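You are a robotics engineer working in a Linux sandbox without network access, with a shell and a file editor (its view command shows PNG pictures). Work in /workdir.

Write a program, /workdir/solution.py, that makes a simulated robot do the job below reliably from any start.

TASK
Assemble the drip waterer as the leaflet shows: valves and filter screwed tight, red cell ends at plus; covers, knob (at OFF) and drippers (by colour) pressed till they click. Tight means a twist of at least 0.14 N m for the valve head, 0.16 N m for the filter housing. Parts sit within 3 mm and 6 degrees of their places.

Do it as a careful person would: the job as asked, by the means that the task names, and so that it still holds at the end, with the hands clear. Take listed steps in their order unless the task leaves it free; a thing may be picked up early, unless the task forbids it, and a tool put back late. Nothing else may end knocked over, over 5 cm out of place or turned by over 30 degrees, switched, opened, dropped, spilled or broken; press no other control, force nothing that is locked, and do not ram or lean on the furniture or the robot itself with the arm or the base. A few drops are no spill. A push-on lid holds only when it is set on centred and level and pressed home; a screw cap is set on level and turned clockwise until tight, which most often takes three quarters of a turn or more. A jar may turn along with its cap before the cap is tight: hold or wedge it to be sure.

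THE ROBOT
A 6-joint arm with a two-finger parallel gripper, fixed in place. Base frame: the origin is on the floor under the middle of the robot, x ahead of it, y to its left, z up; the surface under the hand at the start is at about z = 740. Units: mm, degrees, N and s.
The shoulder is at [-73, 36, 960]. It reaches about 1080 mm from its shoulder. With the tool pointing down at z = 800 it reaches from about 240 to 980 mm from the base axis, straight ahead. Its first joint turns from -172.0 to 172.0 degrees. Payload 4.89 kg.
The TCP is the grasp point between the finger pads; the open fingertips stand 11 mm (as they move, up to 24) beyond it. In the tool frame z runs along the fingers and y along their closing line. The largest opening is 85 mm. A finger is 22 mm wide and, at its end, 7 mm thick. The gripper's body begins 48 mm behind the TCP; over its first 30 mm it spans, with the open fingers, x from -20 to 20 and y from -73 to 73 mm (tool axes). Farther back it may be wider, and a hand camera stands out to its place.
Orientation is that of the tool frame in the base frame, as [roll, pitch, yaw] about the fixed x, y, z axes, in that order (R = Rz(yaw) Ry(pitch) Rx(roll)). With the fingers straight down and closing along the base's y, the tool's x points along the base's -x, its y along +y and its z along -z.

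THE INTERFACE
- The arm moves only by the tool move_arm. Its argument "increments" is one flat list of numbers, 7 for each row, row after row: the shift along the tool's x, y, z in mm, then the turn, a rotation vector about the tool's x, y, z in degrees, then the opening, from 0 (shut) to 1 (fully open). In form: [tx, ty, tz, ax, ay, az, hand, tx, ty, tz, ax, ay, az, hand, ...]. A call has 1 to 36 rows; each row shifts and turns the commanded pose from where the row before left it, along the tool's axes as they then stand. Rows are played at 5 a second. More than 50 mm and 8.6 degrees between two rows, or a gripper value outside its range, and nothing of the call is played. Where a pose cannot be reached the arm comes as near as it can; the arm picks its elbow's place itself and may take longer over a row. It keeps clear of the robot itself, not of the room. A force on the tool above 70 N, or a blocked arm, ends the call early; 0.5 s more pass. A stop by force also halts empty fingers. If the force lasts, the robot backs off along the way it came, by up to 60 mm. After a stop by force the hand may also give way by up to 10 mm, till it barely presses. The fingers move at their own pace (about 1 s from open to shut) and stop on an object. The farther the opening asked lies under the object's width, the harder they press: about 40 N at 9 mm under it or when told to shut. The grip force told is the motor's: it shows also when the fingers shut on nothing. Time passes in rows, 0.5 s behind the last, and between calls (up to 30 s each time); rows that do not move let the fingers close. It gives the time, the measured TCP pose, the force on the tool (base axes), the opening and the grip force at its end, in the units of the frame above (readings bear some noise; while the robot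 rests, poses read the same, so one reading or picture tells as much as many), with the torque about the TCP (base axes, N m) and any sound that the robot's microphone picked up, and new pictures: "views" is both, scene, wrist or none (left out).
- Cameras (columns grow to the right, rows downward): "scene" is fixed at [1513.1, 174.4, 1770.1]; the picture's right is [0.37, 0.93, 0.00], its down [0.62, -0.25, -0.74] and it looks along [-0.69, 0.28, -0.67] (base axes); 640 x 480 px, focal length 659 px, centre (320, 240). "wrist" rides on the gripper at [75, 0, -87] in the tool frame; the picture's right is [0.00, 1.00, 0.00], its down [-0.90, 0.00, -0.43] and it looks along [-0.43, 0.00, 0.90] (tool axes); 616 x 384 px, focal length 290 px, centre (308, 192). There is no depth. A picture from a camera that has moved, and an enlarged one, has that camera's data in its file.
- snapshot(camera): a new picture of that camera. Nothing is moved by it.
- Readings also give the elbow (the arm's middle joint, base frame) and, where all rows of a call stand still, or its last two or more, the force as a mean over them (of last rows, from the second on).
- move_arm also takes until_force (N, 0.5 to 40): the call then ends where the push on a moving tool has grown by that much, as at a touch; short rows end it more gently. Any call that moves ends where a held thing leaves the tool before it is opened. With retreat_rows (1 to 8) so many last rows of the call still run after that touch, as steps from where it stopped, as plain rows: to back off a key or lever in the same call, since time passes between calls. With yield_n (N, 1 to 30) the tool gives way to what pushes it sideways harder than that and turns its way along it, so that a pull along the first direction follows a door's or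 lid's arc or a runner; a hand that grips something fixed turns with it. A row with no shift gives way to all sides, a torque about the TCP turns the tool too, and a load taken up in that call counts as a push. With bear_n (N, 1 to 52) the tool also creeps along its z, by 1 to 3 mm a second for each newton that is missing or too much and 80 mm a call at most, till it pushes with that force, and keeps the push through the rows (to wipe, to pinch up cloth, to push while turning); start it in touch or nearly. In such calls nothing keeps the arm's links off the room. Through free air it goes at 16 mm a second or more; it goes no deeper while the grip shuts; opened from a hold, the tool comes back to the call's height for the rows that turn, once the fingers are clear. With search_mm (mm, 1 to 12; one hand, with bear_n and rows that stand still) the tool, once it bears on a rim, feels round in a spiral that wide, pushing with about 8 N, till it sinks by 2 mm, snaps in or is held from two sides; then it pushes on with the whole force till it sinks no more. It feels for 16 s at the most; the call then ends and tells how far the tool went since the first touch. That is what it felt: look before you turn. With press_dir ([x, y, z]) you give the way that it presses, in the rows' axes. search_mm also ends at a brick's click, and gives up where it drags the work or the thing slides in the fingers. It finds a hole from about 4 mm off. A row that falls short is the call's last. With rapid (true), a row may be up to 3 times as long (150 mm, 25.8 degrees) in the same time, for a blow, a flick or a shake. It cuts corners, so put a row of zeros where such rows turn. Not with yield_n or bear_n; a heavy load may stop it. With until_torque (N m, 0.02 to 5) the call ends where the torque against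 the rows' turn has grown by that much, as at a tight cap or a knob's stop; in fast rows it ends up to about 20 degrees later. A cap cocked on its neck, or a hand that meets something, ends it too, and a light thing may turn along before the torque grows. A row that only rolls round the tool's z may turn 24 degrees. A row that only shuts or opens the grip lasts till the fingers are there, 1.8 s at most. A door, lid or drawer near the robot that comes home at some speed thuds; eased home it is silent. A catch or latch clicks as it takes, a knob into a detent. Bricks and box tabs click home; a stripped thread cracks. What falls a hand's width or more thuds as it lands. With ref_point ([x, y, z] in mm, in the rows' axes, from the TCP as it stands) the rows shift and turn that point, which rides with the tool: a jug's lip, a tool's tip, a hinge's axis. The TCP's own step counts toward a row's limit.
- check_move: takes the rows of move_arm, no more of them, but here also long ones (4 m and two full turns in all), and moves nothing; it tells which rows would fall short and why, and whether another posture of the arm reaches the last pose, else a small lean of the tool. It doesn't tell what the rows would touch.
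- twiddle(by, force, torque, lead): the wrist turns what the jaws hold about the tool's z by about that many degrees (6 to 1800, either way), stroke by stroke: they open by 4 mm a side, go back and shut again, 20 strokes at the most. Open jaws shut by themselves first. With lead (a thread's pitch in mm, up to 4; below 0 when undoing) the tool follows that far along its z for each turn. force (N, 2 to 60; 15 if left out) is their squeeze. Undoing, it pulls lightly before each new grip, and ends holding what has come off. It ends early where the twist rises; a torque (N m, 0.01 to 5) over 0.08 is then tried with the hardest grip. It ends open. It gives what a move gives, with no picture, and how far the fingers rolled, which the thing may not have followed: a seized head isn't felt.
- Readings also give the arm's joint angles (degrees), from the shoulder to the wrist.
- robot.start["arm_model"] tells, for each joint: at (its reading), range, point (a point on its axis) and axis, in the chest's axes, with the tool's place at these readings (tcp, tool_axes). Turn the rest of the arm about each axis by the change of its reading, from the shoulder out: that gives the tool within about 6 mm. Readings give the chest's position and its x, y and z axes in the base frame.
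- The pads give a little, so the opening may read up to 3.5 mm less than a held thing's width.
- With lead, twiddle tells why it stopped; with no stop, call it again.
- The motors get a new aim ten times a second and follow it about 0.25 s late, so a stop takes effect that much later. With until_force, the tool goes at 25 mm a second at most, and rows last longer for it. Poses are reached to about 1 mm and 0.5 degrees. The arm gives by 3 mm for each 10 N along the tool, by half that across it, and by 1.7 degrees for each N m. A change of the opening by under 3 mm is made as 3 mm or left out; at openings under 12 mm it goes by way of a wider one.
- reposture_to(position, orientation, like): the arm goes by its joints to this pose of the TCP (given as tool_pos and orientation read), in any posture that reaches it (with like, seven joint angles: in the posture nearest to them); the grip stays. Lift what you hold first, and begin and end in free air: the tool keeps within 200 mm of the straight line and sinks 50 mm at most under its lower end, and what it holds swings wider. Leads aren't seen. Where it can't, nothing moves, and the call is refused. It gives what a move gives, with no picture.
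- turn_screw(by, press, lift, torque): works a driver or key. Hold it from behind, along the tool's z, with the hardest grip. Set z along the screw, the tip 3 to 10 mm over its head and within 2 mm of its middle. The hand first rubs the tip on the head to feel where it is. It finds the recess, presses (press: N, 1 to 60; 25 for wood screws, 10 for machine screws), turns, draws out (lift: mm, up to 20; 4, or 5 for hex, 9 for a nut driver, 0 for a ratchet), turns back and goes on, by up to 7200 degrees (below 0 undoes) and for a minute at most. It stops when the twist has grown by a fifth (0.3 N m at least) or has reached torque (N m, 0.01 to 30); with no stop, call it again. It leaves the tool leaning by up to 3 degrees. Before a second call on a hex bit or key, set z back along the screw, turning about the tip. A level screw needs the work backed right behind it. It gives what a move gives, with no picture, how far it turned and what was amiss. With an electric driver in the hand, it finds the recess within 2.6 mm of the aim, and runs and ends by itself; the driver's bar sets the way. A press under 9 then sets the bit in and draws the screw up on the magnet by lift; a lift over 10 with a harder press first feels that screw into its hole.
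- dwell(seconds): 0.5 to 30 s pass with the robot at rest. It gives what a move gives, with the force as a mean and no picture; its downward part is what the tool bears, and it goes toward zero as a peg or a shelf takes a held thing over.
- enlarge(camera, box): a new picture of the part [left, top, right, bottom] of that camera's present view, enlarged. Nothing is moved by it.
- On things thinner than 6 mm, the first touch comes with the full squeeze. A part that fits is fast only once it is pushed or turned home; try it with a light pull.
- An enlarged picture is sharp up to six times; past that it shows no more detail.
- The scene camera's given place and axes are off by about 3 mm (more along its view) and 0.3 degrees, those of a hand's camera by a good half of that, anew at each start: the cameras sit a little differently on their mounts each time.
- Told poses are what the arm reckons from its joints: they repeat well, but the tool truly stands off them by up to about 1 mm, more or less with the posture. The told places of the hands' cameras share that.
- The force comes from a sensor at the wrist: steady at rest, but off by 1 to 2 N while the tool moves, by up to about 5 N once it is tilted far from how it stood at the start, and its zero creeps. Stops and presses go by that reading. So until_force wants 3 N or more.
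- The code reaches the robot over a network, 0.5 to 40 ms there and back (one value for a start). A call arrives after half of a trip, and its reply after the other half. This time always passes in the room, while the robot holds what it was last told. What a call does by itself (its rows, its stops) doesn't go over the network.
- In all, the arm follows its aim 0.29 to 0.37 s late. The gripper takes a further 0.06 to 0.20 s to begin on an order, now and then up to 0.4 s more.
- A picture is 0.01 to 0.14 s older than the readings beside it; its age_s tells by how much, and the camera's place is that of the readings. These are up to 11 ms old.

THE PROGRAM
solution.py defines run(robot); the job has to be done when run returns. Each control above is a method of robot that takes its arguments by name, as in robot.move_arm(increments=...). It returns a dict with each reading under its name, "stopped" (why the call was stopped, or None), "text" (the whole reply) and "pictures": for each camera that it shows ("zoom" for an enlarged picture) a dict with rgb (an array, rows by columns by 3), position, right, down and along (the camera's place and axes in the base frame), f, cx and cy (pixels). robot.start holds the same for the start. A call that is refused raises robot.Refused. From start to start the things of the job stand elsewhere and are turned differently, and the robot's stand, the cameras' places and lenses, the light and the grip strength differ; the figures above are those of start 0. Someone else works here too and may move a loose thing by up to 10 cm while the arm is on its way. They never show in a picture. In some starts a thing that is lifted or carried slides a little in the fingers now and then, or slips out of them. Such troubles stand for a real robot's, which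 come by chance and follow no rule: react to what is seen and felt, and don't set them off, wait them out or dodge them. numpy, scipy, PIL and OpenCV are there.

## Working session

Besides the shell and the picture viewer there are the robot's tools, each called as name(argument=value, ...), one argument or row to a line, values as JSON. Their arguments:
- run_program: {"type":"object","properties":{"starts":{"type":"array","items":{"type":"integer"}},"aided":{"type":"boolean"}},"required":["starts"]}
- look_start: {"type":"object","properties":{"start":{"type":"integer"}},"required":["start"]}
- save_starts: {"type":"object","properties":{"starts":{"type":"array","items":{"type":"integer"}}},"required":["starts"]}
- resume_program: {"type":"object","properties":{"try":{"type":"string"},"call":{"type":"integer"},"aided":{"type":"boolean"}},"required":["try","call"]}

Start 0 reads:
clock: 0.0
tool_pos: [73.9, 570.8, 1042.8]
orientation: [-179.9, 0.1, 180.0]
contact_force: [0.0, 0.0, 0.0]
moment: [0.0, 0.0, 0.0]
width: 85.2
finger_force: 0.1
joint angles: [75.1, 10.1, 0.0, 93.7, 103.7, 90.1, 75.0]
elbow: [72.1, 74.1, 1378.0]
chest position: [0.1, 0.1, 960.1]
chest axes: [[1.0, 0.0, 0.0], [0.0, 1.0, 0.0], [0.0, 0.0, 1.0]]
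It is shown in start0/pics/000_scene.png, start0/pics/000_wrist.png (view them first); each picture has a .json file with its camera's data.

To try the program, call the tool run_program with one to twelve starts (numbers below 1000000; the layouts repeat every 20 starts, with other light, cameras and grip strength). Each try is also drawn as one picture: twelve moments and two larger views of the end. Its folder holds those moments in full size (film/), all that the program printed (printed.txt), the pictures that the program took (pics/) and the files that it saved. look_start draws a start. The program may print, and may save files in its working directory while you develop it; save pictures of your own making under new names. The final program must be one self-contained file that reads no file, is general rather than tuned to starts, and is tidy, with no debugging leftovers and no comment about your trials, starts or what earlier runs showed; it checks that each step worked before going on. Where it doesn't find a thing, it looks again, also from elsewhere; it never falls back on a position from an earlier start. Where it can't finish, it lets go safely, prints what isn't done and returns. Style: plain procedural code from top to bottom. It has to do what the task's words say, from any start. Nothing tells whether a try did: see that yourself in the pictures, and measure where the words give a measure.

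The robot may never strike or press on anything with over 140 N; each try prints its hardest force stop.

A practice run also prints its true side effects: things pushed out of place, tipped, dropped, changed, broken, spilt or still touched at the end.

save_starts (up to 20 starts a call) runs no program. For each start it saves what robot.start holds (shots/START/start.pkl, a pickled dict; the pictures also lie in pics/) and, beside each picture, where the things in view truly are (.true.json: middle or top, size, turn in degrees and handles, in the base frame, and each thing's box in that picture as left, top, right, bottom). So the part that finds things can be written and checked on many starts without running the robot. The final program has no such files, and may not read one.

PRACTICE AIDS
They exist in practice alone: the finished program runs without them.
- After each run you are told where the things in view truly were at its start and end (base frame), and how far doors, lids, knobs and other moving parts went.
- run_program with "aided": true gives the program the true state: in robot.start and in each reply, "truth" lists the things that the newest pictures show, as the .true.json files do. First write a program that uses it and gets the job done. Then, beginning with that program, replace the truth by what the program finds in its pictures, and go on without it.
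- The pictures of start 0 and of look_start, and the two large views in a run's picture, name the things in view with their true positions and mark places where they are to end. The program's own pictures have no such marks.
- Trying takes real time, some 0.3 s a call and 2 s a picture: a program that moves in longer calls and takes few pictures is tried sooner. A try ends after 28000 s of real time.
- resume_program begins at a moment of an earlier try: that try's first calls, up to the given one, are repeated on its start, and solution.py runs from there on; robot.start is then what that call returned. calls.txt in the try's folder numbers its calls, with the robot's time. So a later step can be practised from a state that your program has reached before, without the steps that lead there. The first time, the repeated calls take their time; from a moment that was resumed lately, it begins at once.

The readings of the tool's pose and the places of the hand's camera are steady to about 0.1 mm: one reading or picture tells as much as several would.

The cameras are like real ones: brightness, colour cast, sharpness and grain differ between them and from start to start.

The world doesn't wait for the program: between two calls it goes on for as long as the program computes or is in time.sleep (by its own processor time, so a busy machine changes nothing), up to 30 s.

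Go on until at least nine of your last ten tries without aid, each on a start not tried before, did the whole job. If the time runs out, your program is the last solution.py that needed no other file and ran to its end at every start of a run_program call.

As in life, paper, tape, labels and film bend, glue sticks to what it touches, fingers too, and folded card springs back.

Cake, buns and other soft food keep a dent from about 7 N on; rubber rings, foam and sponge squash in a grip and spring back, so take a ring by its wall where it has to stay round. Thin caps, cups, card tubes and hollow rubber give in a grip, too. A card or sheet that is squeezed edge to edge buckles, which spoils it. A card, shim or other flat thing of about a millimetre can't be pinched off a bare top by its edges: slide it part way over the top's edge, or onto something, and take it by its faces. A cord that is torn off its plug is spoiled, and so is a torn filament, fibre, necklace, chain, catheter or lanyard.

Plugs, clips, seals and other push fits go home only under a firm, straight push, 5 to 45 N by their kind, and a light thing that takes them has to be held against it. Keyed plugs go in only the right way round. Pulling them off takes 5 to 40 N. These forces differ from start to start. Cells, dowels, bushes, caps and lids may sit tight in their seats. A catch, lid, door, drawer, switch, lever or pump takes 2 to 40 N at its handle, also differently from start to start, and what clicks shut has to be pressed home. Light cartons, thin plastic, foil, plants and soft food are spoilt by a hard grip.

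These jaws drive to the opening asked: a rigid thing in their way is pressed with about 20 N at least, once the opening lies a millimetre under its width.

```bash
cd /workdir; ls -laR . | head -50; cat start0/pics/*.json; nproc; python3 -V
```

```text
.:
total 16
drwxr-xr-x  4 agent agent 4096 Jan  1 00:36 .
drwxr-xr-x 22 root  root  4096 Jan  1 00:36 ..
drwxr-xr-x  2 agent agent 4096 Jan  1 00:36 pics
drwxr-xr-x  3 agent agent 4096 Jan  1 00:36 start0

./pics:
total 8
drwxr-xr-x 2 agent agent 4096 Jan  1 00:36 .
drwxr-xr-x 4 agent agent 4096 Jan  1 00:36 ..

./start0:
total 12
drwxr-xr-x 3 agent agent 4096 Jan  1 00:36 .
drwxr-xr-x 4 agent agent 4096 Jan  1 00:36 ..
drwxr-xr-x 2 agent agent 4096 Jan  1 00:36 pics

./start0/pics:
total 756
drwxr-xr-x 2 agent agent   4096 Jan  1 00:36 .
drwxr-xr-x 3 agent agent   4096 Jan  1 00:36 ..
-rw-r--r-- 1 agent agent    195 Jan  1  1970 000_scene.json
-rw-r--r-- 1 agent agent 452747 Jan  1  1970 000_scene.png
-rw-r--r-- 1 agent agent    190 Jan  1  1970 000_wrist.json
-rw-r--r-- 1 agent agent 302471 Jan  1  1970 000_wrist.png
{"position": [1513.1, 174.4, 1770.1], "right": [0.3725, 0.928, 0.0], "down": [0.6235, -0.2502, -0.7407], "along": [-0.6874, 0.2759, -0.6718], "f": 659.4, "cx": 320.0, "cy": 240.0, "age_s": 0.023}{"position": [-1.0, 570.7, 1130.6], "right": [-0.0003, 1.0, -0.0], "down": [0.9023, 0.0003, 0.4313], "along": [0.4313, 0.0001, -0.9023], "f": 290.4, "cx": 308.0, "cy": 192.0, "age_s": 0.034}2
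Python 3.13.15
```

View /workdir/start0/pics/000_scene.png

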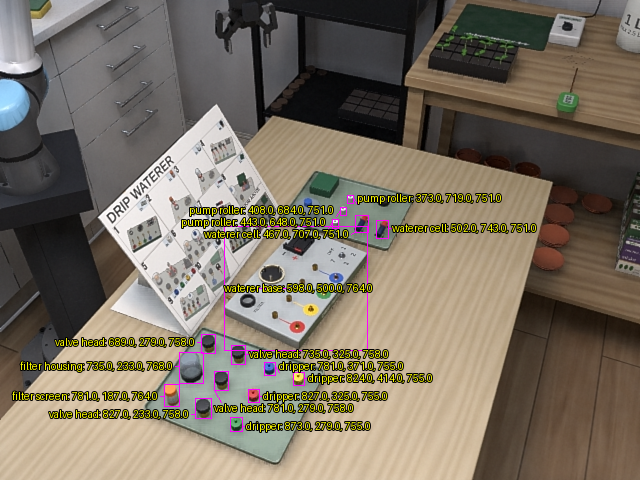

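View /workdir/start0/pics/000_wrist.png

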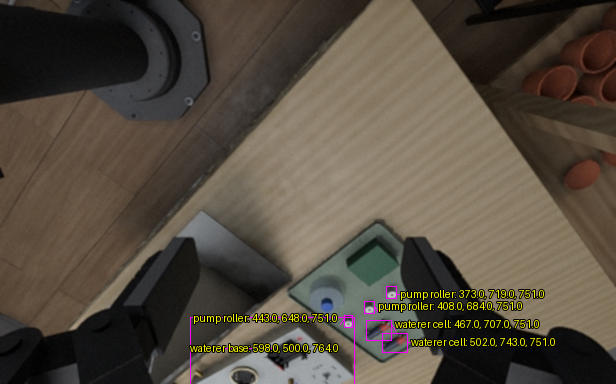

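save_starts(
  starts=[0,1,2,3,4,5,6,7,8,9,10,11,12,13,14,15,16,17,18,19],
)

```text
shots/0: start.pkl, pics/000_scene.true.json, pics/000_wrist.true.json
shots/1: start.pkl, pics/000_scene.true.json, pics/000_wrist.true.json
shots/2: start.pkl, pics/000_scene.true.json, pics/000_wrist.true.json
shots/3: start.pkl, pics/000_scene.true.json, pics/000_wrist.true.json
shots/4: start.pkl, pics/000_scene.true.json, pics/000_wrist.true.json
shots/5: start.pkl, pics/000_scene.true.json, pics/000_wrist.true.json
shots/6: start.pkl, pics/000_scene.true.json, pics/000_wrist.true.json
shots/7: start.pkl, pics/000_scene.true.json, pics/000_wrist.true.json
shots/8: start.pkl, pics/000_scene.true.json, pics/000_wrist.true.json
shots/9: start.pkl, pics/000_scene.true.json, pics/000_wrist.true.json
shots/10: start.pkl, pics/000_scene.true.json, pics/000_wrist.true.json
shots/11: start.pkl, pics/000_scene.true.json, pics/000_wrist.true.json
shots/12: start.pkl, pics/000_scene.true.json, pics/000_wrist.true.json
shots/13: start.pkl, pics/000_scene.true.json, pics/000_wrist.true.json
shots/14: start.pkl, pics/000_scene.true.json, pics/000_wrist.true.json
shots/15: start.pkl, pics/000_scene.true.json, pics/000_wrist.true.json
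shots/16: start.pkl, pics/000_scene.true.json, pics/000_wrist.true.json
shots/17: start.pkl, pics/000_scene.true.json, pics/000_wrist.true.json
shots/18: start.pkl, pics/000_scene.true.json, pics/000_wrist.true.json
shots/19: start.pkl, pics/000_scene.true.json, pics/000_wrist.true.json
```

```bash
cd /workdir; ls -R shots | head -30; cat shots/0/pics/*scene*.true.json; python3 -c "
import pickle
d=pickle.load(open('shots/0/start.pkl','rb'))
for k,v in d.items():
    if k!='pictures': print(k,':',v)
    else: print({c:{kk:(vv if kk!='rgb' else vv.shape) for kk,vv in p.items()} for c,p in v.items()})
"
```

```text
shots:
0
1
10
11
12
13
14
15
16
17
18
19
2
3
4
5
6
7
8
9

shots/0:
pics
start.pkl

shots/0/pics:
000_scene.json
000_scene.png
000_scene.true.json
{"time_s": 0.0, "things": [{"name": "waterer base", "centre": [598.0, 500.0, 764.0], "size": [290.0, 180.0, 48.0], "yaw": 128.0, "tilt": 0, "foot_top_z": [740.0, 788.0], "box": [224, 226, 367, 350]}, {"name": "filter screen", "centre": [781.0, 187.0, 764.0], "size": [21.0, 21.0, 40.0], "yaw": 135.0, "tilt": 0, "foot_top_z": [744.0, 784.0], "box": [164, 384, 179, 406]}, {"name": "pump roller", "centre": [443.0, 648.0, 751.0], "size": [14.0, 14.0, 14.0], "yaw": 135.0, "tilt": 0, "foot_top_z": [744.0, 758.0], "box": [332, 219, 338, 228]}, {"name": "pump roller", "centre": [408.0, 684.0, 751.0], "size": [14.0, 14.0, 14.0], "yaw": 135.0, "tilt": 0, "foot_top_z": [744.0, 758.0], "box": [340, 207, 346, 215]}, {"name": "pump roller", "centre": [373.0, 719.0, 751.0], "size": [14.0, 14.0, 14.0], "yaw": 135.0, "tilt": 0, "foot_top_z": [744.0, 758.0], "box": [347, 195, 353, 203]}, {"name": "waterer cell", "centre": [502.0, 743.0, 751.0], "size": [50.0, 14.0, 14.0], "yaw": 135.0, "tilt": 0, "foot_top_z": [744.0, 758.0], "box": [376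, 220, 388, 238]}, {"name": "waterer cell", "centre": [467.0, 707.0, 751.0], "size": [50.0, 14.0, 14.0], "yaw": 135.0, "tilt": 0, "foot_top_z": [744.0, 758.0], "box": [355, 215, 368, 232]}, {"name": "valve head", "centre": [735.0, 325.0, 758.0], "size": [26.0, 26.0, 29.0], "yaw": 135.0, "tilt": 0, "foot_top_z": [744.0, 773.0], "box": [231, 345, 245, 364]}, {"name": "dripper", "centre": [827.0, 325.0, 755.0], "size": [20.0, 20.0, 22.0], "yaw": 135.0, "tilt": 0, "foot_top_z": [744.0, 766.0], "box": [248, 389, 259, 402]}, {"name": "valve head", "centre": [781.0, 279.0, 758.0], "size": [26.0, 26.0, 29.0], "yaw": 135.0, "tilt": 0, "foot_top_z": [744.0, 773.0], "box": [214, 371, 228, 390]}, {"name": "dripper", "centre": [824.0, 414.0, 755.0], "size": [20.0, 20.0, 22.0], "yaw": 135.0, "tilt": 0, "foot_top_z": [744.0, 766.0], "box": [293, 372, 304, 385]}, {"name": "valve head", "centre": [827.0, 233.0, 758.0], "size": [26.0, 26.0, 29.0], "yaw": 135.0, "tilt": 0, "foot_top_z": [744.0, 773.0], "box": [195, 398, 211, 418]}, {"name": "dripper", "centre": [873.0, 279.0, 755.0], "size": [20.0, 20.0, 22.0], "yaw": 135.0, "tilt": 0, "foot_top_z": [744.0, 766.0], "box": [230, 417, 242, 431]}, {"name": "valve head", "centre": [689.0, 279.0, 758.0], "size": [26.0, 26.0, 29.0], "yaw": 135.0, "tilt": 0, "foot_top_z": [744.0, 773.0], "box": [201, 334, 215, 353]}, {"name": "dripper", "centre": [781.0, 371.0, 755.0], "size": [20.0, 20.0, 22.0], "yaw": 135.0, "tilt": 0, "foot_top_z": [744.0, 766.0], "box": [264, 362, 275, 375]}, {"name": "filter housing", "centre": [735.0, 233.0, 768.0], "size": [41.0, 41.0, 49.0], "yaw": 135.0, "tilt": 0, "foot_top_z": [744.0, 793.0], "box": [179, 352, 203, 383]}]}stopped : None
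text : clock: 0.0
tool_pos: [73.9, 570.8, 1042.8]
orientation: [-179.9, 0.1, 180.0]
contact_force: [0.0, 0.0, 0.0]
moment: [0.0, 0.0, 0.0]
width: 85.2
finger_force: 0.1
joint angles: [75.1, 10.1, 0.0, 93.7, 103.7, 90.1, 75.0]
elbow: [72.1, 74.1, 1378.0]
chest position: [0.1, 0.1, 960.1]
chest axes: [[1.0, 0.0, 0.0], [0.0, 1.0, 0.0], [0.0, 0.0, 1.0]]
clock : 0.0
tool_pos : [73.9, 570.8, 1042.8]
orientation : [-179.9, 0.1, 180.0]
contact_force : [0.0, 0.0, 0.0]
moment : [0.0, 0.0, 0.0]
width : 85.2
finger_force : 0.1
joint angles : [75.1, 10.1, 0.0, 93.7, 103.7, 90.1, 75.0]
elbow : [72.1, 74.1, 1378.0]
chest position : [0.1, 0.1, 960.1]
chest axes : [[1.0, 0.0, 0.0], [0.0, 1.0, 0.0], [0.0, 0.0, 1.0]]
{'scene': {'position': array([1513.1,  174.4, 1770.1]), 'right': array([0.3725, 0.928 , 0.    ]), 'down': array([ 0.6235, -0.2502, -0.7407]), 'along': array([-0.6874,  0.2759, -0.6718]), 'f': 659.4, 'cx': 320.0, 'cy': 240.0, 'age_s': 0.023, 'rgb': (480, 640, 3)}, 'wrist': {'position': array([-1.0000e+00,  5.7070e+02,  1.1306e+03]), 'right': array([-3.e-04,  1.e+00, -0.e+00]), 'down': array([9.023e-01, 3.000e-04, 4.313e-01]), 'along': array([ 4.313e-01,  1.000e-04, -9.023e-01]), 'f': 290.4, 'cx': 308.0, 'cy': 192.0, 'age_s': 0.034, 'rgb': (384, 616, 3)}}
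arm_model : {'at': [75.08, 10.13, 0.0, 93.66, 103.71, 90.1, 75.04], 'range': [[-170.0, 170.0], [-95.0, 112.0], [0.0, 0.0], [2.0, 164.0], [-66.0, 273.0], [-170.0, 170.0], [-175.0, 175.0]], 'point': [[60.0, 0.0, 0.0], [-73.3, 35.5, 0.0], [-73.3, 35.5, 0.0], [72.5, 74.0, 418.4], [170.5, 441.9, 324.9], [47.8, 474.6, 324.9], [73.7, 571.0, 224.8]], 'axis': [[0.0, 0.0, 1.0], [-0.9663, 0.2575, 0.0], [0.0, 0.0, 0.0], [-0.9663, 0.2575, 0.0], [0.9663, -0.2575, 0.0], [-0.2575, -0.9663, 0.0014], [0.0014, -0.0018, -1.0]], 'slides': [False, False, False, False, False, False, False], 'tcp': [73.9, 570.8, 82.8], 'tool_axes': [[-1.0, -0.0007, -0.0014], [-0.0007, 1.0, -0.0018], [0.0014, -0.0018, -1.0]]}
```

```bash
cd /workdir; cat > /tmp/m.py <<'E'
import pickle, json, numpy as np
from PIL import Image
ims=[]
for s in range(20):
    d=pickle.load(open(f'shots/{s}/start.pkl','rb'))
    t=json.load(open(f'shots/{s}/pics/000_scene.true.json'))['things']
    b=[x for x in t if x['name']=='waterer base']
    print(s,d['tool_pos'],d['orientation'],d['joint angles'],np.round(d['pictures']['scene']['position']),d['pictures']['scene']['f'],d['pictures']['wrist']['f'],[(x['centre'],x['yaw'],x['size']) for x in b],len(t), sorted(set(x['name'] for x in t)) if s<2 else '')
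    ims.append(d['pictures']['scene']['rgb'])
for k in range(0,20,6):
    L=ims[k:k+6]
    while len(L)<6: L.append(np.zeros_like(L[0]))
    Image.fromarray(np.vstack([np.hstack(L[:3]),np.hstack(L[3:])])).save(f'/tmp/sc{k}.png')
E
python3 /tmp/m.py
```

```text
0 [73.9, 570.8, 1042.8] [-179.9, 0.1, 180.0] [75.1, 10.1, 0.0, 93.7, 103.7, 90.1, 75.0] [1513.  174. 1770.] 659.4 290.4 [([598.0, 500.0, 764.0], 128.0, [290.0, 180.0, 48.0])] 16 ['dripper', 'filter housing', 'filter screen', 'pump roller', 'valve head', 'waterer base', 'waterer cell']
1 [623.8, 0.2, 1075.6] [180.0, -0.1, -179.9] [-13.7, 8.3, 0.0, 91.0, 99.1, 90.0, -13.8] [ 804.  643. 1821.] 604.7 290.4 [([552.0, 457.0, 764.0], 134.0, [290.0, 180.0, 48.0])] 16 ['dripper', 'filter housing', 'filter screen', 'pump roller', 'valve head', 'waterer base', 'waterer cell']
2 [442.8, 212.9, 1064.5] [180.0, 0.0, -180.0] [11.2, -9.2, 0.0, 109.9, 100.7, 90.0, 11.2] [1102.  405. 1627.] 464.6 290.4 [([544.0, 517.0, 764.0], 140.0, [290.0, 180.0, 48.0])] 16 
3 [502.8, 384.0, 1025.3] [-180.0, 0.0, 180.0] [27.7, 12.7, 0.0, 93.2, 105.9, 90.0, 27.7] [ 625.  798. 1791.] 560.8 290.4 [([508.0, 549.0, 764.0], 134.0, [290.0, 180.0, 48.0])] 16 
4 [488.4, 285.1, 1076.2] [-180.0, 0.0, -180.0] [18.6, 1.4, 0.0, 98.4, 99.8, 90.0, 18.6] [1132.  512. 1604.] 484.6 290.4 [([521.0, 496.0, 764.0], 145.0, [290.0, 180.0, 48.0])] 16 
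5 [449.3, 280.8, 1051.0] [180.0, -0.1, 179.9] [19.6, -2.7, 0.0, 106.2, 103.4, 90.0, 19.7] [1514.  321. 1635.] 659.4 290.4 [([461.0, 423.0, 764.0], 137.0, [290.0, 180.0, 48.0])] 16 
6 [471.5, -50.6, 1013.6] [-180.0, 0.0, 180.0] [-25.9, -10.9, 0.0, 119.0, 108.1, 90.0, -25.8] [1264.  152. 1532.] 536.0 290.4 [([591.0, 355.0, 764.0], 142.0, [290.0, 180.0, 48.0])] 16 
7 [429.1, 153.3, 991.8] [179.9, -0.1, 180.0] [2.9, -12.1, 0.0, 123.2, 111.1, 89.9, 2.9] [1280.  252. 1492.] 545.9 290.4 [([599.0, 490.0, 764.0], 133.0, [290.0, 180.0, 48.0])] 16 
8 [483.0, 368.7, 1083.9] [-180.0, 0.0, -180.0] [27.2, 7.7, 0.0, 90.4, 98.1, 90.0, 27.2] [ 689.  652. 1785.] 584.0 290.4 [([460.0, 413.0, 764.0], 139.0, [290.0, 180.0, 48.0])] 16 
9 [391.2, 417.6, 1011.3] [180.0, 0.0, -180.0] [37.0, 6.2, 0.0, 103.1, 109.2, 90.0, 37.0] [ 952.  543. 1752.] 522.2 290.4 [([552.0, 404.0, 764.0], 136.0, [290.0, 180.0, 48.0])] 16 
10 [513.2, 165.7, 1067.8] [-180.0, 0.0, -180.0] [4.0, -2.9, 0.0, 103.8, 100.9, 90.0, 4.0] [ 896.  511. 1748.] 533.2 290.4 [([540.0, 364.0, 764.0], 136.0, [290.0, 180.0, 48.0])] 16 
11 [344.2, 367.0, 1092.9] [180.0, 0.0, -180.0] [35.5, -6.1, 0.0, 103.0, 97.0, 90.0, 35.5] [ 702.  699. 1788.] 552.8 290.4 [([521.0, 503.0, 764.0], 139.0, [290.0, 180.0, 48.0])] 16 
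12 [530.6, 192.4, 1036.9] [179.8, 0.0, 179.9] [6.8, 1.7, 0.0, 104.0, 105.7, 89.8, 6.9] [ 908.  666. 1744.] 558.3 290.4 [([624.0, 395.0, 764.0], 140.0, [290.0, 180.0, 48.0])] 16 
13 [524.1, 85.7, 1057.3] [180.0, 0.0, -180.0] [-6.1, -4.1, 0.0, 106.6, 102.5, 90.0, -6.1] [1086.  407. 1640.] 470.6 290.4 [([529.0, 430.0, 764.0], 143.0, [290.0, 180.0, 48.0])] 16 
14 [463.6, 328.0, 988.7] [180.0, -0.1, -179.9] [24.1, 5.6, 0.0, 107.3, 112.8, 90.0, 24.1] [1278.  332. 1352.] 630.3 290.4 [([463.0, 438.0, 764.0], 139.0, [290.0, 180.0, 48.0])] 16 
15 [514.4, 204.9, 1070.3] [180.0, 0.0, -179.9] [8.7, -0.7, 0.0, 101.4, 100.7, 90.0, 8.6] [1258.   64. 1383.] 559.4 290.4 [([520.0, 348.0, 764.0], 131.0, [290.0, 180.0, 48.0])] 16 
16 [300.5, 474.6, 999.8] [179.9, 0.2, -179.9] [48.6, 6.5, 0.0, 104.5, 111.3, 90.1, 48.5] [1118.  403. 1634.] 480.4 290.4 [([526.0, 416.0, 764.0], 140.0, [290.0, 180.0, 48.0])] 16 
17 [535.2, 246.3, 1025.0] [180.0, 0.0, 180.0] [12.9, 5.9, 0.0, 101.3, 107.2, 90.0, 12.9] [ 741.  690. 1781.] 588.0 290.4 [([527.0, 495.0, 764.0], 140.0, [290.0, 180.0, 48.0])] 16 
18 [559.8, 27.7, 1044.9] [180.0, 0.1, 179.9] [-12.4, 0.3, 0.0, 104.2, 104.6, 90.0, -12.3] [ 750.  657. 1750.] 544.1 290.4 [([525.0, 362.0, 764.0], 139.0, [290.0, 180.0, 48.0])] 16 
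19 [559.2, -39.6, 1051.0] [180.0, 0.0, 180.0] [-20.1, 0.2, 0.0, 103.4, 103.6, 90.0, -20.0] [ 716.  631. 1814.] 583.2 290.4 [([547.0, 433.0, 764.0], 132.0, [290.0, 180.0, 48.0])] 16 
```

View /tmp/sc0.png

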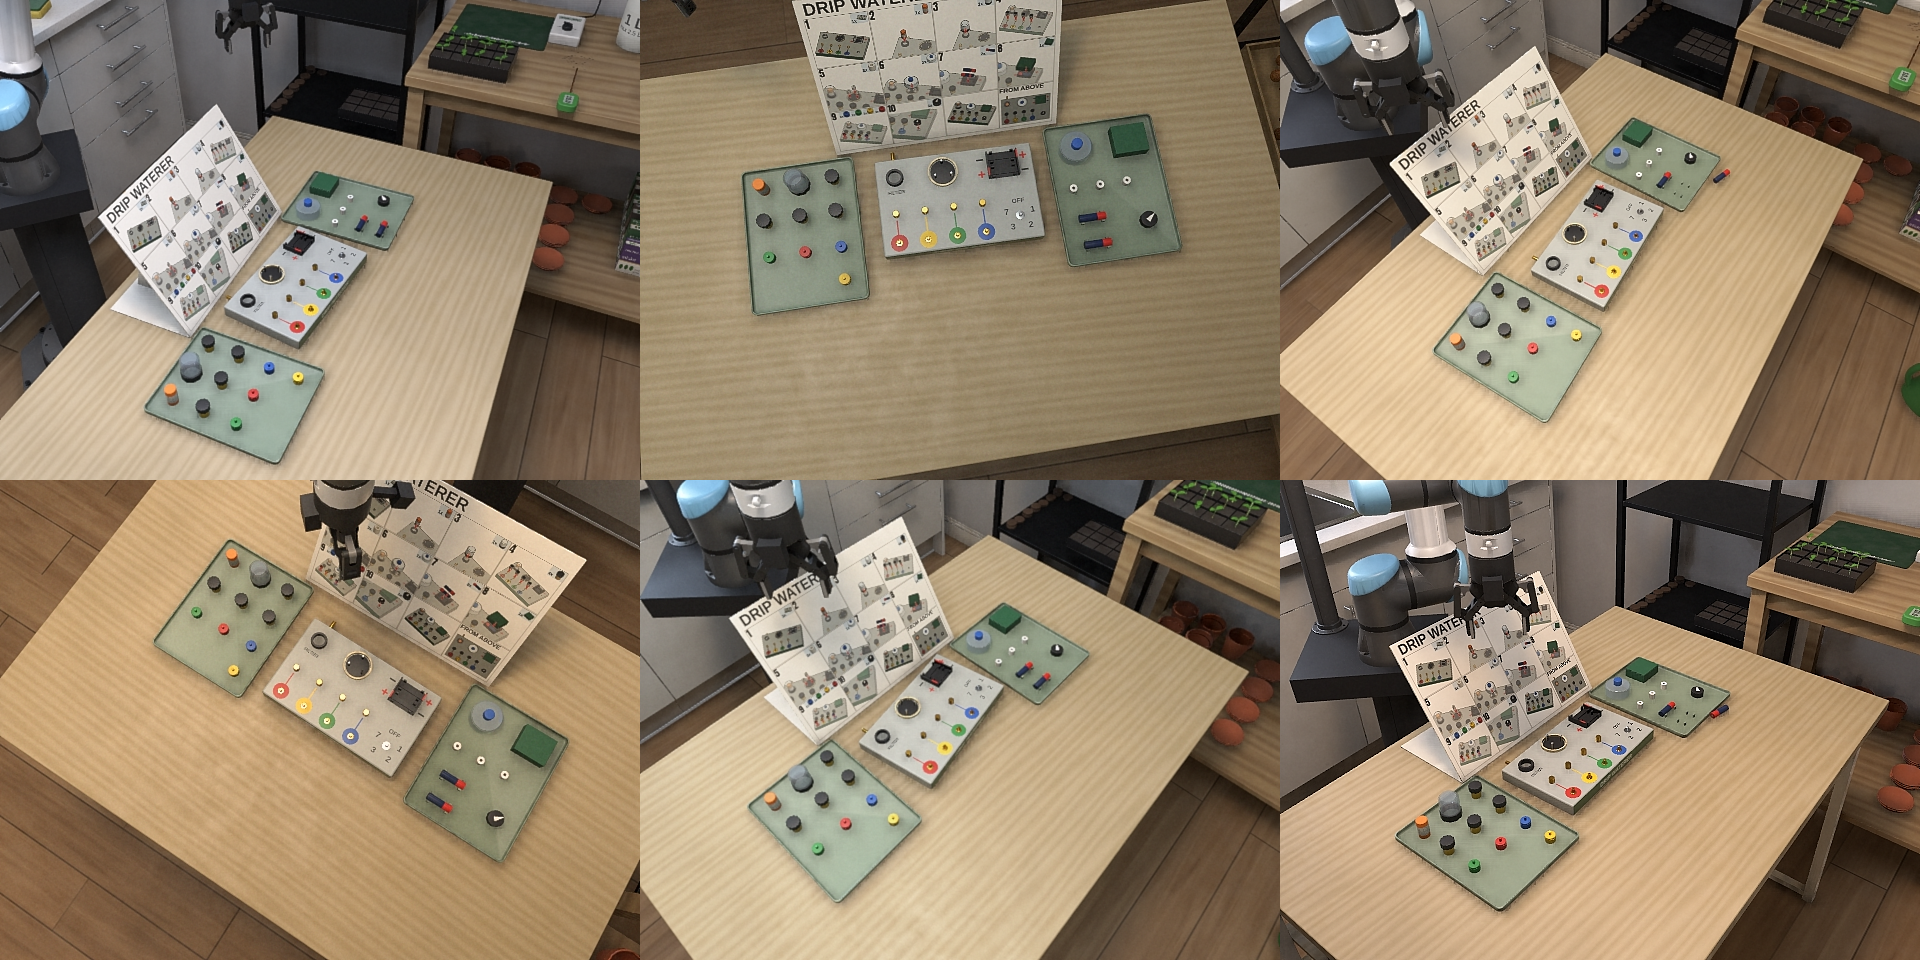

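View /tmp/sc6.png

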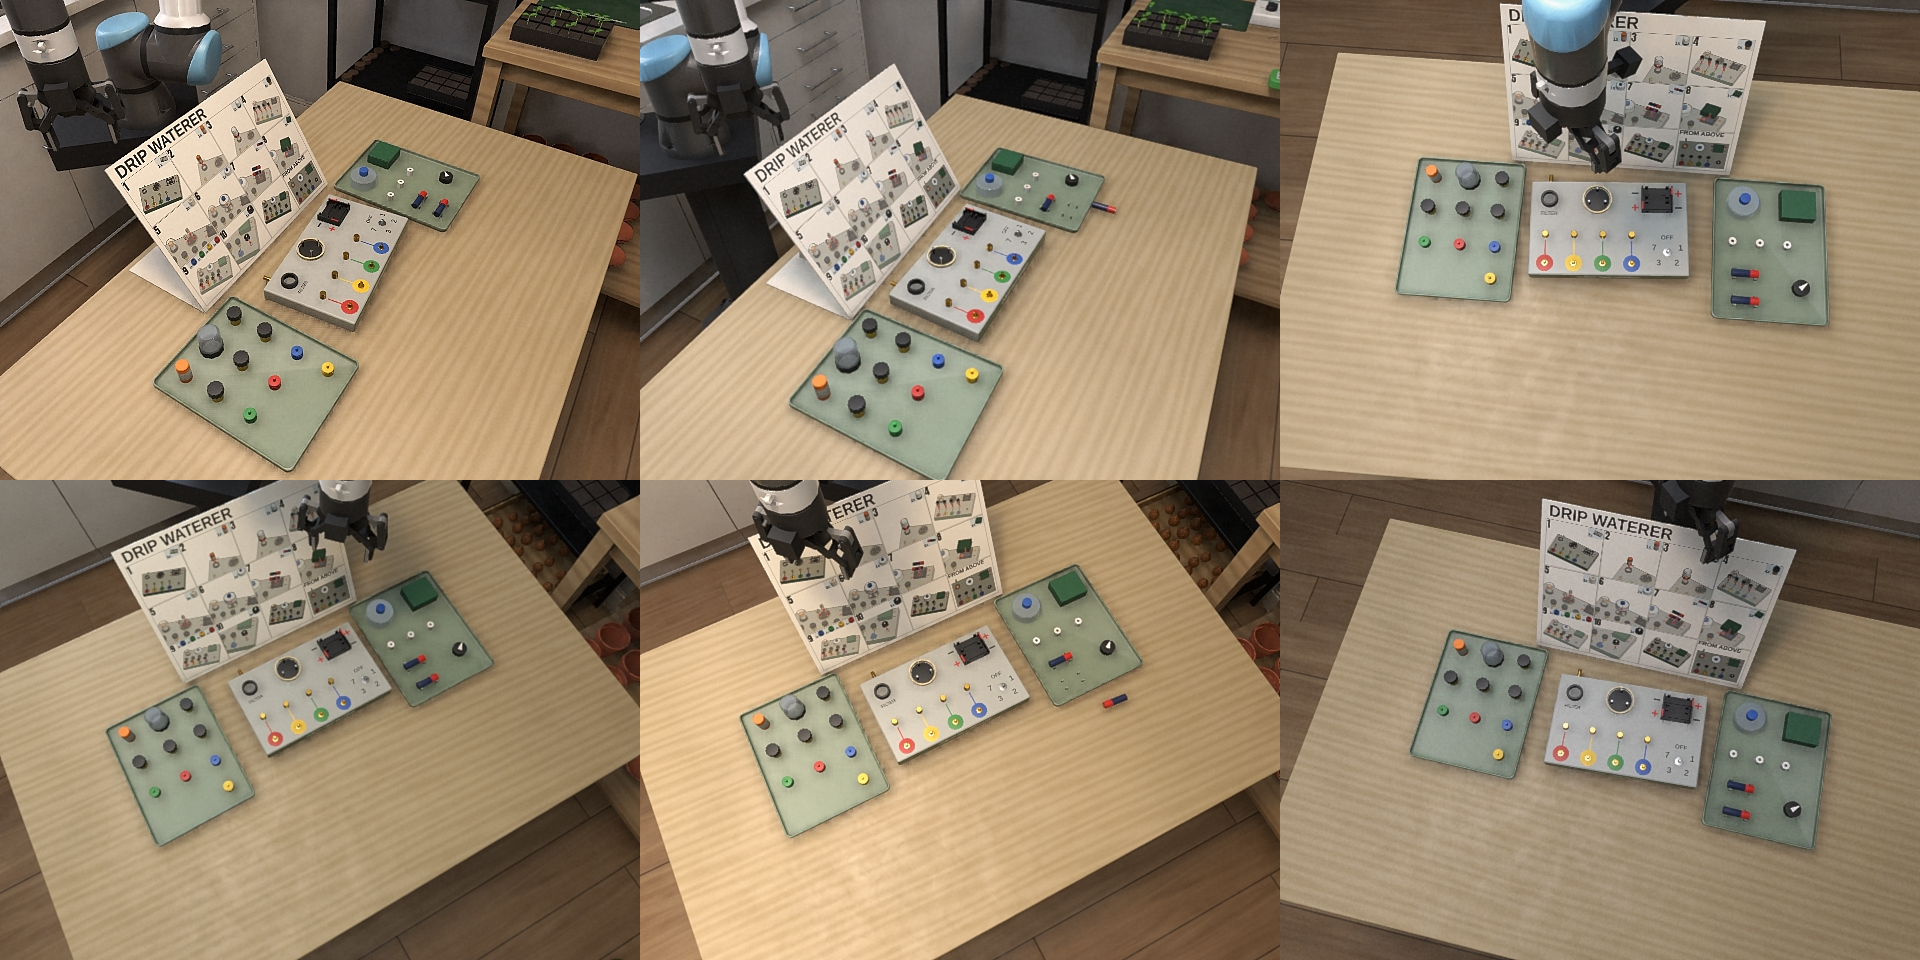

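View /tmp/sc12.png

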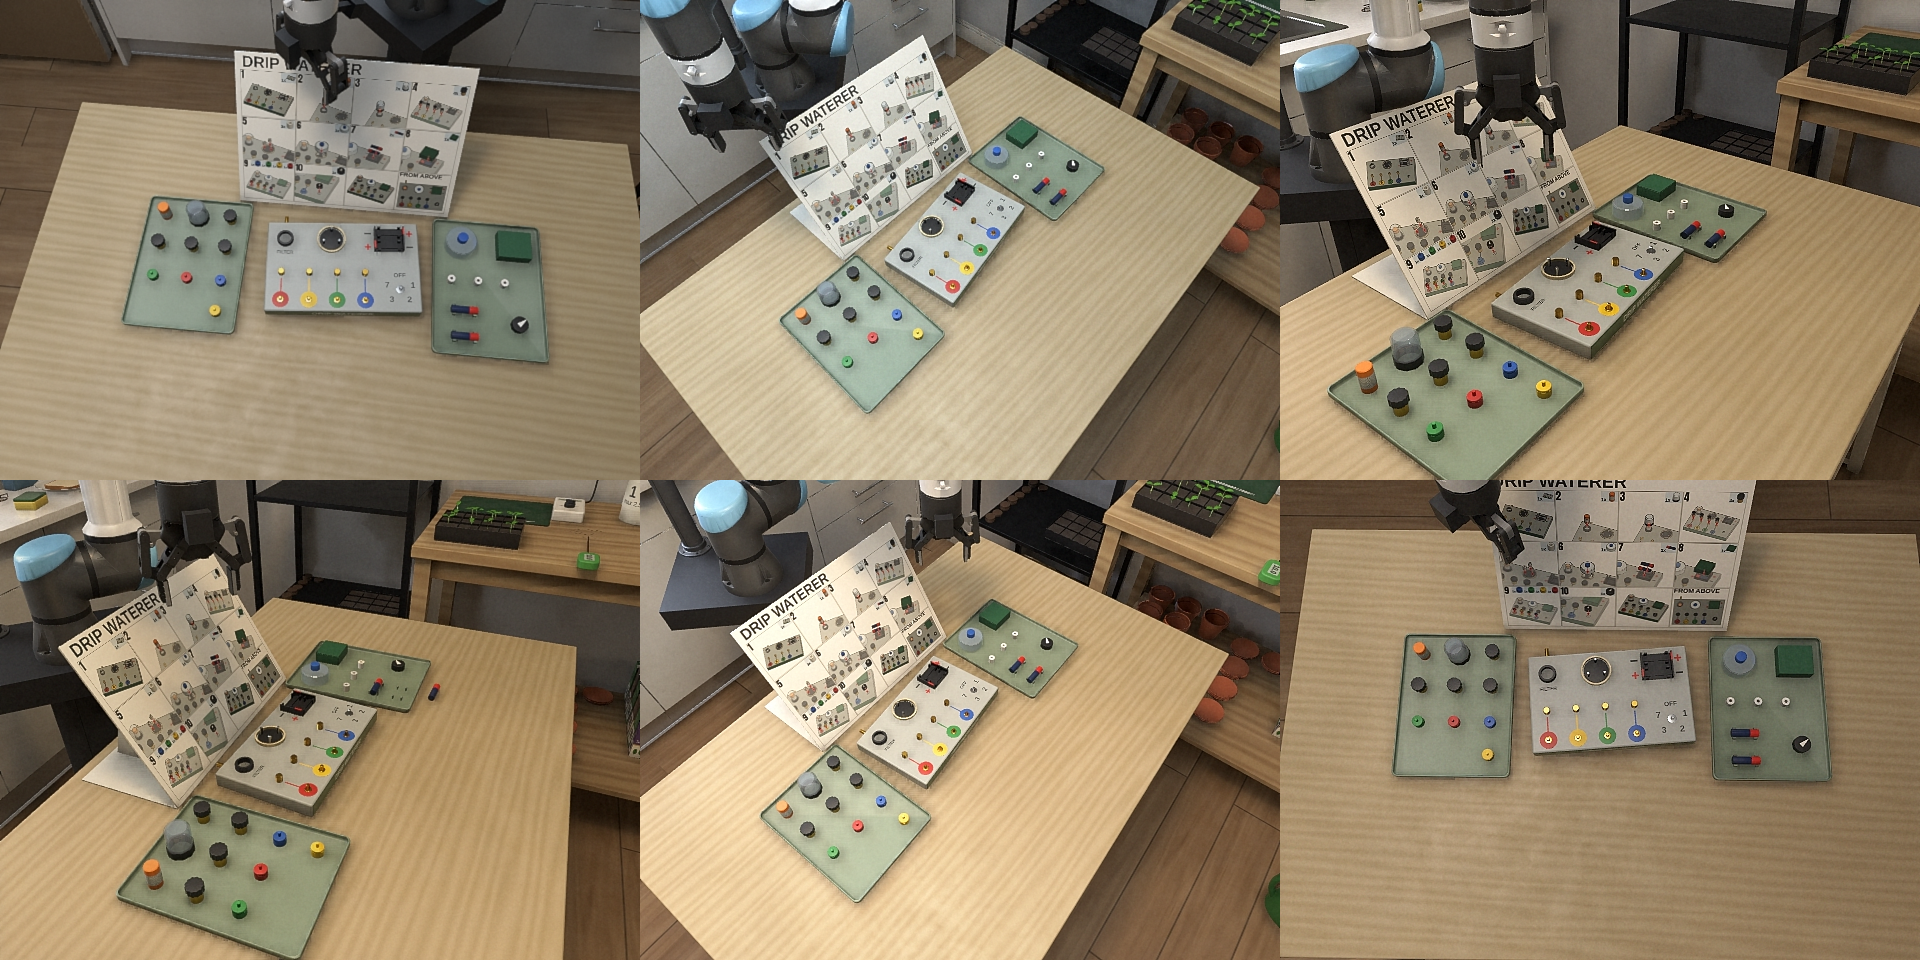

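```bash
cd /workdir; cat > solution.py <<'E'
import numpy as np
from PIL import Image
def run(robot):
    print(robot.start.get('truth'))
    boxes={'a':[235,45,485,225],'b':[235,60,365,155],'c':[355,60,485,160],'d':[235,140,365,220],'e':[345,140,475,220],'base':[255,205,425,325],'t1':[115,190,265,335],'t2':[420,210,560,365]}
    for k,b in boxes.items():
        r=robot.enlarge(camera='scene',box=b)
        p=r['pictures']['zoom']
        print(k,p['rgb'].shape,p['f'],p['cx'],p['cy'],r['clock'] if 'clock' in r else None, r['text'])
        Image.fromarray(p['rgb']).save(f'z_{k}.png')
E
cat > /tmp/t.py <<'E'
import json,numpy as np
for s in range(20):
    t=json.load(open(f'/workdir/shots/{s}/pics/000_scene.true.json'))['things']
    b=t[0]
    a=np.radians(135);R=np.array([[np.cos(a),np.sin(a)],[-np.sin(a),np.cos(a)]])
    print(s,b['yaw'],b['foot_top_z'],[(x['name'][:8],tuple(np.round(R@(np.array(x['centre'][:2])-b['centre'][:2])).astype(int).tolist()),x['yaw']) for x in t if x['name'] in('waterer cell','filter screen','filter housing')])
E
python3 /tmp/t.py
```

```text
0 128.0 [740.0, 788.0] [('filter s', (-351, 92), 135.0), ('waterer ', (240, -104), 135.0), ('waterer ', (239, -54), 135.0), ('filter h', (-286, 92), 135.0)]
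1 134.0 [740.0, 788.0] [('filter s', (-353, 78), 135.0), ('waterer ', (238, -116), 135.0), ('waterer ', (238, -66), 135.0), ('filter h', (-288, 78), 135.0)]
2 140.0 [740.0, 788.0] [('filter s', (-354, 95), 139.0), ('waterer ', (333, -142), 119.0), ('waterer ', (239, -30), 135.0), ('filter h', (-290, 100), 139.0)]
3 134.0 [740.0, 788.0] [('filter s', (-349, 112), 135.0), ('waterer ', (241, -83), 135.0), ('waterer ', (241, -33), 135.0), ('filter h', (-284, 112), 135.0)]
4 145.0 [740.0, 788.0] [('filter s', (-353, 84), 135.0), ('waterer ', (238, -111), 135.0), ('waterer ', (238, -61), 135.0), ('filter h', (-288, 84), 135.0)]
5 137.0 [740.0, 788.0] [('filter s', (-343, 90), 135.0), ('waterer ', (315, -152), -57.0), ('waterer ', (247, -54), 135.0), ('filter h', (-278, 90), 135.0)]
6 142.0 [740.0, 788.0] [('filter s', (-353, 84), 135.0), ('waterer ', (237, -111), 135.0), ('waterer ', (238, -61), 135.0), ('filter h', (-288, 84), 135.0)]
7 133.0 [740.0, 788.0] [('filter s', (-343, 86), 135.0), ('waterer ', (291, -172), 45.0), ('waterer ', (247, -60), 135.0), ('filter h', (-278, 86), 135.0)]
8 139.0 [740.0, 788.0] [('filter s', (-337, 82), 135.0), ('waterer ', (253, -113), 135.0), ('waterer ', (253, -62), 135.0), ('filter h', (-272, 82), 135.0)]
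9 136.0 [740.0, 788.0] [('filter s', (-368, 84), 135.0), ('waterer ', (224, -104), 135.0), ('waterer ', (225, -54), 135.0), ('filter h', (-303, 84), 135.0)]
10 136.0 [740.0, 788.0] [('filter s', (-346, 104), 135.0), ('waterer ', (297, -167), -49.0), ('waterer ', (245, -41), 135.0), ('filter h', (-281, 104), 135.0)]
11 139.0 [740.0, 788.0] [('filter s', (-358, 89), 135.0), ('waterer ', (233, -106), 135.0), ('waterer ', (233, -56), 135.0), ('filter h', (-293, 89), 135.0)]
12 140.0 [740.0, 788.0] [('filter s', (-359, 86), 135.0), ('waterer ', (232, -109), 135.0), ('waterer ', (232, -59), 135.0), ('filter h', (-293, 86), 135.0)]
13 143.0 [740.0, 788.0] [('filter s', (-350, 93), 135.0), ('waterer ', (240, -102), 135.0), ('waterer ', (240, -52), 135.0), ('filter h', (-285, 93), 135.0)]
14 139.0 [740.0, 788.0] [('filter s', (-352, 102), 135.0), ('waterer ', (238, -93), 135.0), ('waterer ', (238, -43), 135.0), ('filter h', (-287, 102), 135.0)]
15 131.0 [740.0, 788.0] [('filter s', (-345, 75), 136.0), ('waterer ', (272, -182), 133.0), ('waterer ', (242, -66), 135.0), ('filter h', (-281, 76), 136.0)]
16 140.0 [740.0, 788.0] [('filter s', (-342, 81), 135.0), ('waterer ', (248, -114), 135.0), ('waterer ', (247, -64), 135.0), ('filter h', (-277, 81), 135.0)]
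17 140.0 [740.0, 788.0] [('filter s', (-348, 88), 135.0), ('waterer ', (243, -107), 135.0), ('waterer ', (243, -57), 135.0), ('filter h', (-283, 88), 135.0)]
18 139.0 [740.0, 788.0] [('filter s', (-355, 92), 135.0), ('waterer ', (235, -103), 135.0), ('waterer ', (235, -53), 135.0), ('filter h', (-290, 92), 135.0)]
19 132.0 [740.0, 788.0] [('filter s', (-339, 107), 135.0), ('waterer ', (251, -87), 135.0), ('waterer ', (250, -37), 135.0), ('filter h', (-274, 107), 135.0)]
```

run_program(
  starts=[12],
  aided=true,
)

```text
start 12: the program ran to its end; ended at 1 s after 8 calls; force stops 0; side effects: none; picture: runs/002_start12/film.png
truly, at the start (base frame, mm): waterer base middle [624.0, 395.0, 764.0], turned 140.0 degrees; filter screen middle [817.0, 81.0, 764.0], turned 135.0 degrees; pump roller middle [479.0, 542.0, 751.0], turned 135.0 degrees; pump roller middle [443.0, 578.0, 751.0], turned 135.0 degrees; pump roller middle [408.0, 613.0, 751.0], turned 135.0 degrees; waterer cell middle [537.0, 636.0, 751.0], turned 135.0 degrees; waterer cell middle [502.0, 601.0, 751.0], turned 135.0 degrees; valve head middle [771.0, 219.0, 758.0], turned 135.0 degrees; dripper middle [863.0, 219.0, 755.0], turned 135.0 degrees; valve head middle [817.0, 173.0, 758.0], turned 135.0 degrees; dripper middle [859.0, 308.0, 755.0], turned 135.0 degrees; valve head middle [863.0, 127.0, 758.0], turned 135.0 degrees; dripper middle [909.0, 173.0, 755.0], turned 135.0 degrees; valve head middle [725.0, 173.0, 758.0], turned 135.0 degrees; dripper middle [817.0, 265.0, 755.0], turned 135.0 degrees; filter housing middle [771.0, 127.0, 768.0], turned 135.0 degrees
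truly, at the end (base frame, mm): waterer base middle [624.0, 395.0, 764.0], turned 140.0 degrees; filter screen middle [817.0, 81.0, 764.0], turned 135.0 degrees; pump roller middle [479.0, 542.0, 751.0], turned 135.0 degrees; pump roller middle [443.0, 578.0, 751.0], turned 135.0 degrees; pump roller middle [408.0, 613.0, 751.0], turned 135.0 degrees; waterer cell middle [537.0, 636.0, 751.0], turned 135.0 degrees; waterer cell middle [502.0, 601.0, 751.0], turned 135.0 degrees; valve head middle [771.0, 219.0, 758.0], turned 135.0 degrees; dripper middle [863.0, 219.0, 755.0], turned 135.0 degrees; valve head middle [817.0, 173.0, 758.0], turned 135.0 degrees; dripper middle [859.0, 308.0, 755.0], turned 135.0 degrees; valve head middle [863.0, 127.0, 758.0], turned 135.0 degrees; dripper middle [909.0, 173.0, 755.0], turned 135.0 degrees; valve head middle [725.0, 173.0, 758.0], turned 135.0 degrees; dripper middle [817.0, 265.0, 755.0], turned 135.0 degrees; filter housing middle [771.0, 127.0, 768.0], turned 135.0 degrees
p roller', 'centre': [443.0, 578.0, 751.0], 'size': [14.0, 14.0, 14.0], 'yaw': 135.0, 'tilt': 0, 'foot_top_z': [744.0, 758.0]}, {'name': 'pump roller', 'centre': [408.0, 613.0, 751.0], 'size': [14.0, 14.0, 14.0], 'yaw': 135.0, 'tilt': 0, 'foot_top_z': [744.0, 758.0]}, {'name': 'waterer cell', 'centre': [537.0, 636.0, 751.0], 'size': [50.0, 14.0, 14.0], 'yaw': 135.0, 'tilt': 0, 'foot_top_z': [744.0, 758.0]}, {'name': 'waterer cell', 'centre': [502.0, 601.0, 751.0], 'size': [50.0, 14.0, 14.0], 'yaw': 135.0, 'tilt': 0, 'foot_top_z': [744.0, 758.0]}, {'name': 'valve head', 'centre': [771.0, 219.0, 758.0], 'size': [26.0, 26.0, 29.0], 'yaw': 135.0, 'tilt': 0, 'foot_top_z': [744.0, 773.0]}, {'name': 'dripper', 'centre': [863.0, 219.0, 755.0], 'size': [20.0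, 20.0, 22.0], 'yaw': 135.0, 'tilt': 0, 'foot_top_z': [744.0, 766.0]}, {'name': 'valve head', 'centre': [817.0, 173.0, 758.0], 'size': [26.0, 26.0, 29.0], 'yaw': 135.0, 'tilt': 0, 'foot_top_z': [744.0, 773.0]}, {'name': 'dripper', 'centre': [859.0, 308.0, 755.0], 'size': [20.0, 20.0, 22.0], 'yaw': 135.0, 'tilt': 0, 'foot_top_z': [744.0, 766.0]}, {'name': 'valve head', 'centre': [863.0, 127.0, 758.0], 'size': [26.0, 26.0, 29.0], 'yaw': 135.0, 'tilt': 0, 'foot_top_z': [744.0, 773.0]}, {'name': 'dripper', 'centre': [909.0, 173.0, 755.0], 'size': [20.0, 20.0, 22.0], 'yaw': 135.0, 'tilt': 0, 'foot_top_z': [744.0, 766.0]}, {'name': 'valve head', 'centre': [725.0, 173.0, 758.0], 'size': [26.0, 26.0, 29.0], 'yaw': 135.0, 'tilt': 0, 'foot_top_z': [744.0, 773.0]}, {'name': 'dripper', 'centre': [817.0, 265.0, 755.0], 'size': [20.0, 20.0, 22.0], 'yaw': 135.0, 'tilt': 0, 'foot_top_z': [744.0, 766.0]}, {'name': 'filter housing', 'centre': [771.0, 127.0, 768.0], 'size': [41.0, 41.0, 49.0], 'yaw': 135.0, 'tilt': 0, 'foot_top_z': [744.0, 793.0]}]
a (480, 640, 3) 1429.1 217.6 508.8 None 2.56 times; it has an f, cx and cy of its own
b (480, 640, 3) 2748.4 418.5 892.3 None 4.92 times; it has an f, cx and cy of its own
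c (480, 640, 3) 2679.6 -160.0 864.0 None 4.80 times; it has an f, cx and cy of its own
d (480, 640, 3) 2748.4 418.5 535.4 None 4.92 times; it has an f, cx and cy of its own
e (480, 640, 3) 2748.4 -123.1 535.4 None 4.92 times; it has an f, cx and cy of its own
base (480, 640, 3) 2101.7 244.7 145.9 None 3.76 times; it has an f, cx and cy of its own
t1 (480, 640, 3) 1848.0 750.3 165.5 None 3.31 times; it has an f, cx and cy of its own
t2 (480, 640, 3) 1728.8 -206.5 92.9 None 3.10 times; it has an f, cx and cy of its own
```

look_start(
  start=12,
)

```text
clock: 0.0
tool_pos: [530.6, 192.4, 1036.9]
orientation: [179.8, 0.0, 179.9]
contact_force: [0.0, 0.0, 0.0]
moment: [0.0, 0.0, 0.0]
width: 85.2
finger_force: 0.2
joint angles: [6.8, 1.7, 0.0, 104.0, 105.7, 89.8, 6.9]
elbow: [72.0, 8.1, 1384.9]
chest position: [0.1, 0.1, 960.0]
chest axes: [[1.0, 0.0, 0.0], [0.0, 1.0, 0.0], [0.0, 0.0, 1.0]]
pictures: runs/003_start12/pics/000_scene.png, runs/003_start12/pics/000_wrist.png
```

```bash
cd /workdir; ls -R runs; cd runs/002_start12; python3 -c "
from PIL import Image
import numpy as np,glob
f=lambda k:np.array(Image.open(glob.glob(f'**/z_{k}.png',recursive=True)[0]))
Image.fromarray(np.vstack([np.hstack([f('b'),f('c')]),np.hstack([f('d'),f('e')])])).save('/tmp/a.png')
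Image.fromarray(np.vstack([np.hstack([f('a'),f('base')]),np.hstack([f('t1'),f('t2')])])).save('/tmp/b.png')
"
```

```text
runs:
002_start12
003_start12

runs/002_start12:
calls.txt
film
film.png
pics
printed.txt
solution.py
z_a.png
z_b.png
z_base.png
z_c.png
z_d.png
z_e.png
z_t1.png
z_t2.png

runs/002_start12/film:
00_0s.png
01_0s.png
02_0s.png
03_0s.png
04_0s.png
05_0s.png
06_1s.png
07_1s.png
08_1s.png
09_1s.png
10_1s.png
11_1s.png

runs/002_start12/pics:
000_scene.json
000_scene.png
000_wrist.json
000_wrist.png
001_zoom.json
001_zoom.png
002_zoom.json
002_zoom.png
003_zoom.json
003_zoom.png
004_zoom.json
004_zoom.png
005_zoom.json
005_zoom.png
006_zoom.json
006_zoom.png
007_zoom.json
007_zoom.png
008_zoom.json
008_zoom.png

runs/003_start12:
pics

runs/003_start12/pics:
000_scene.json
000_scene.png
000_wrist.json
000_wrist.png
```

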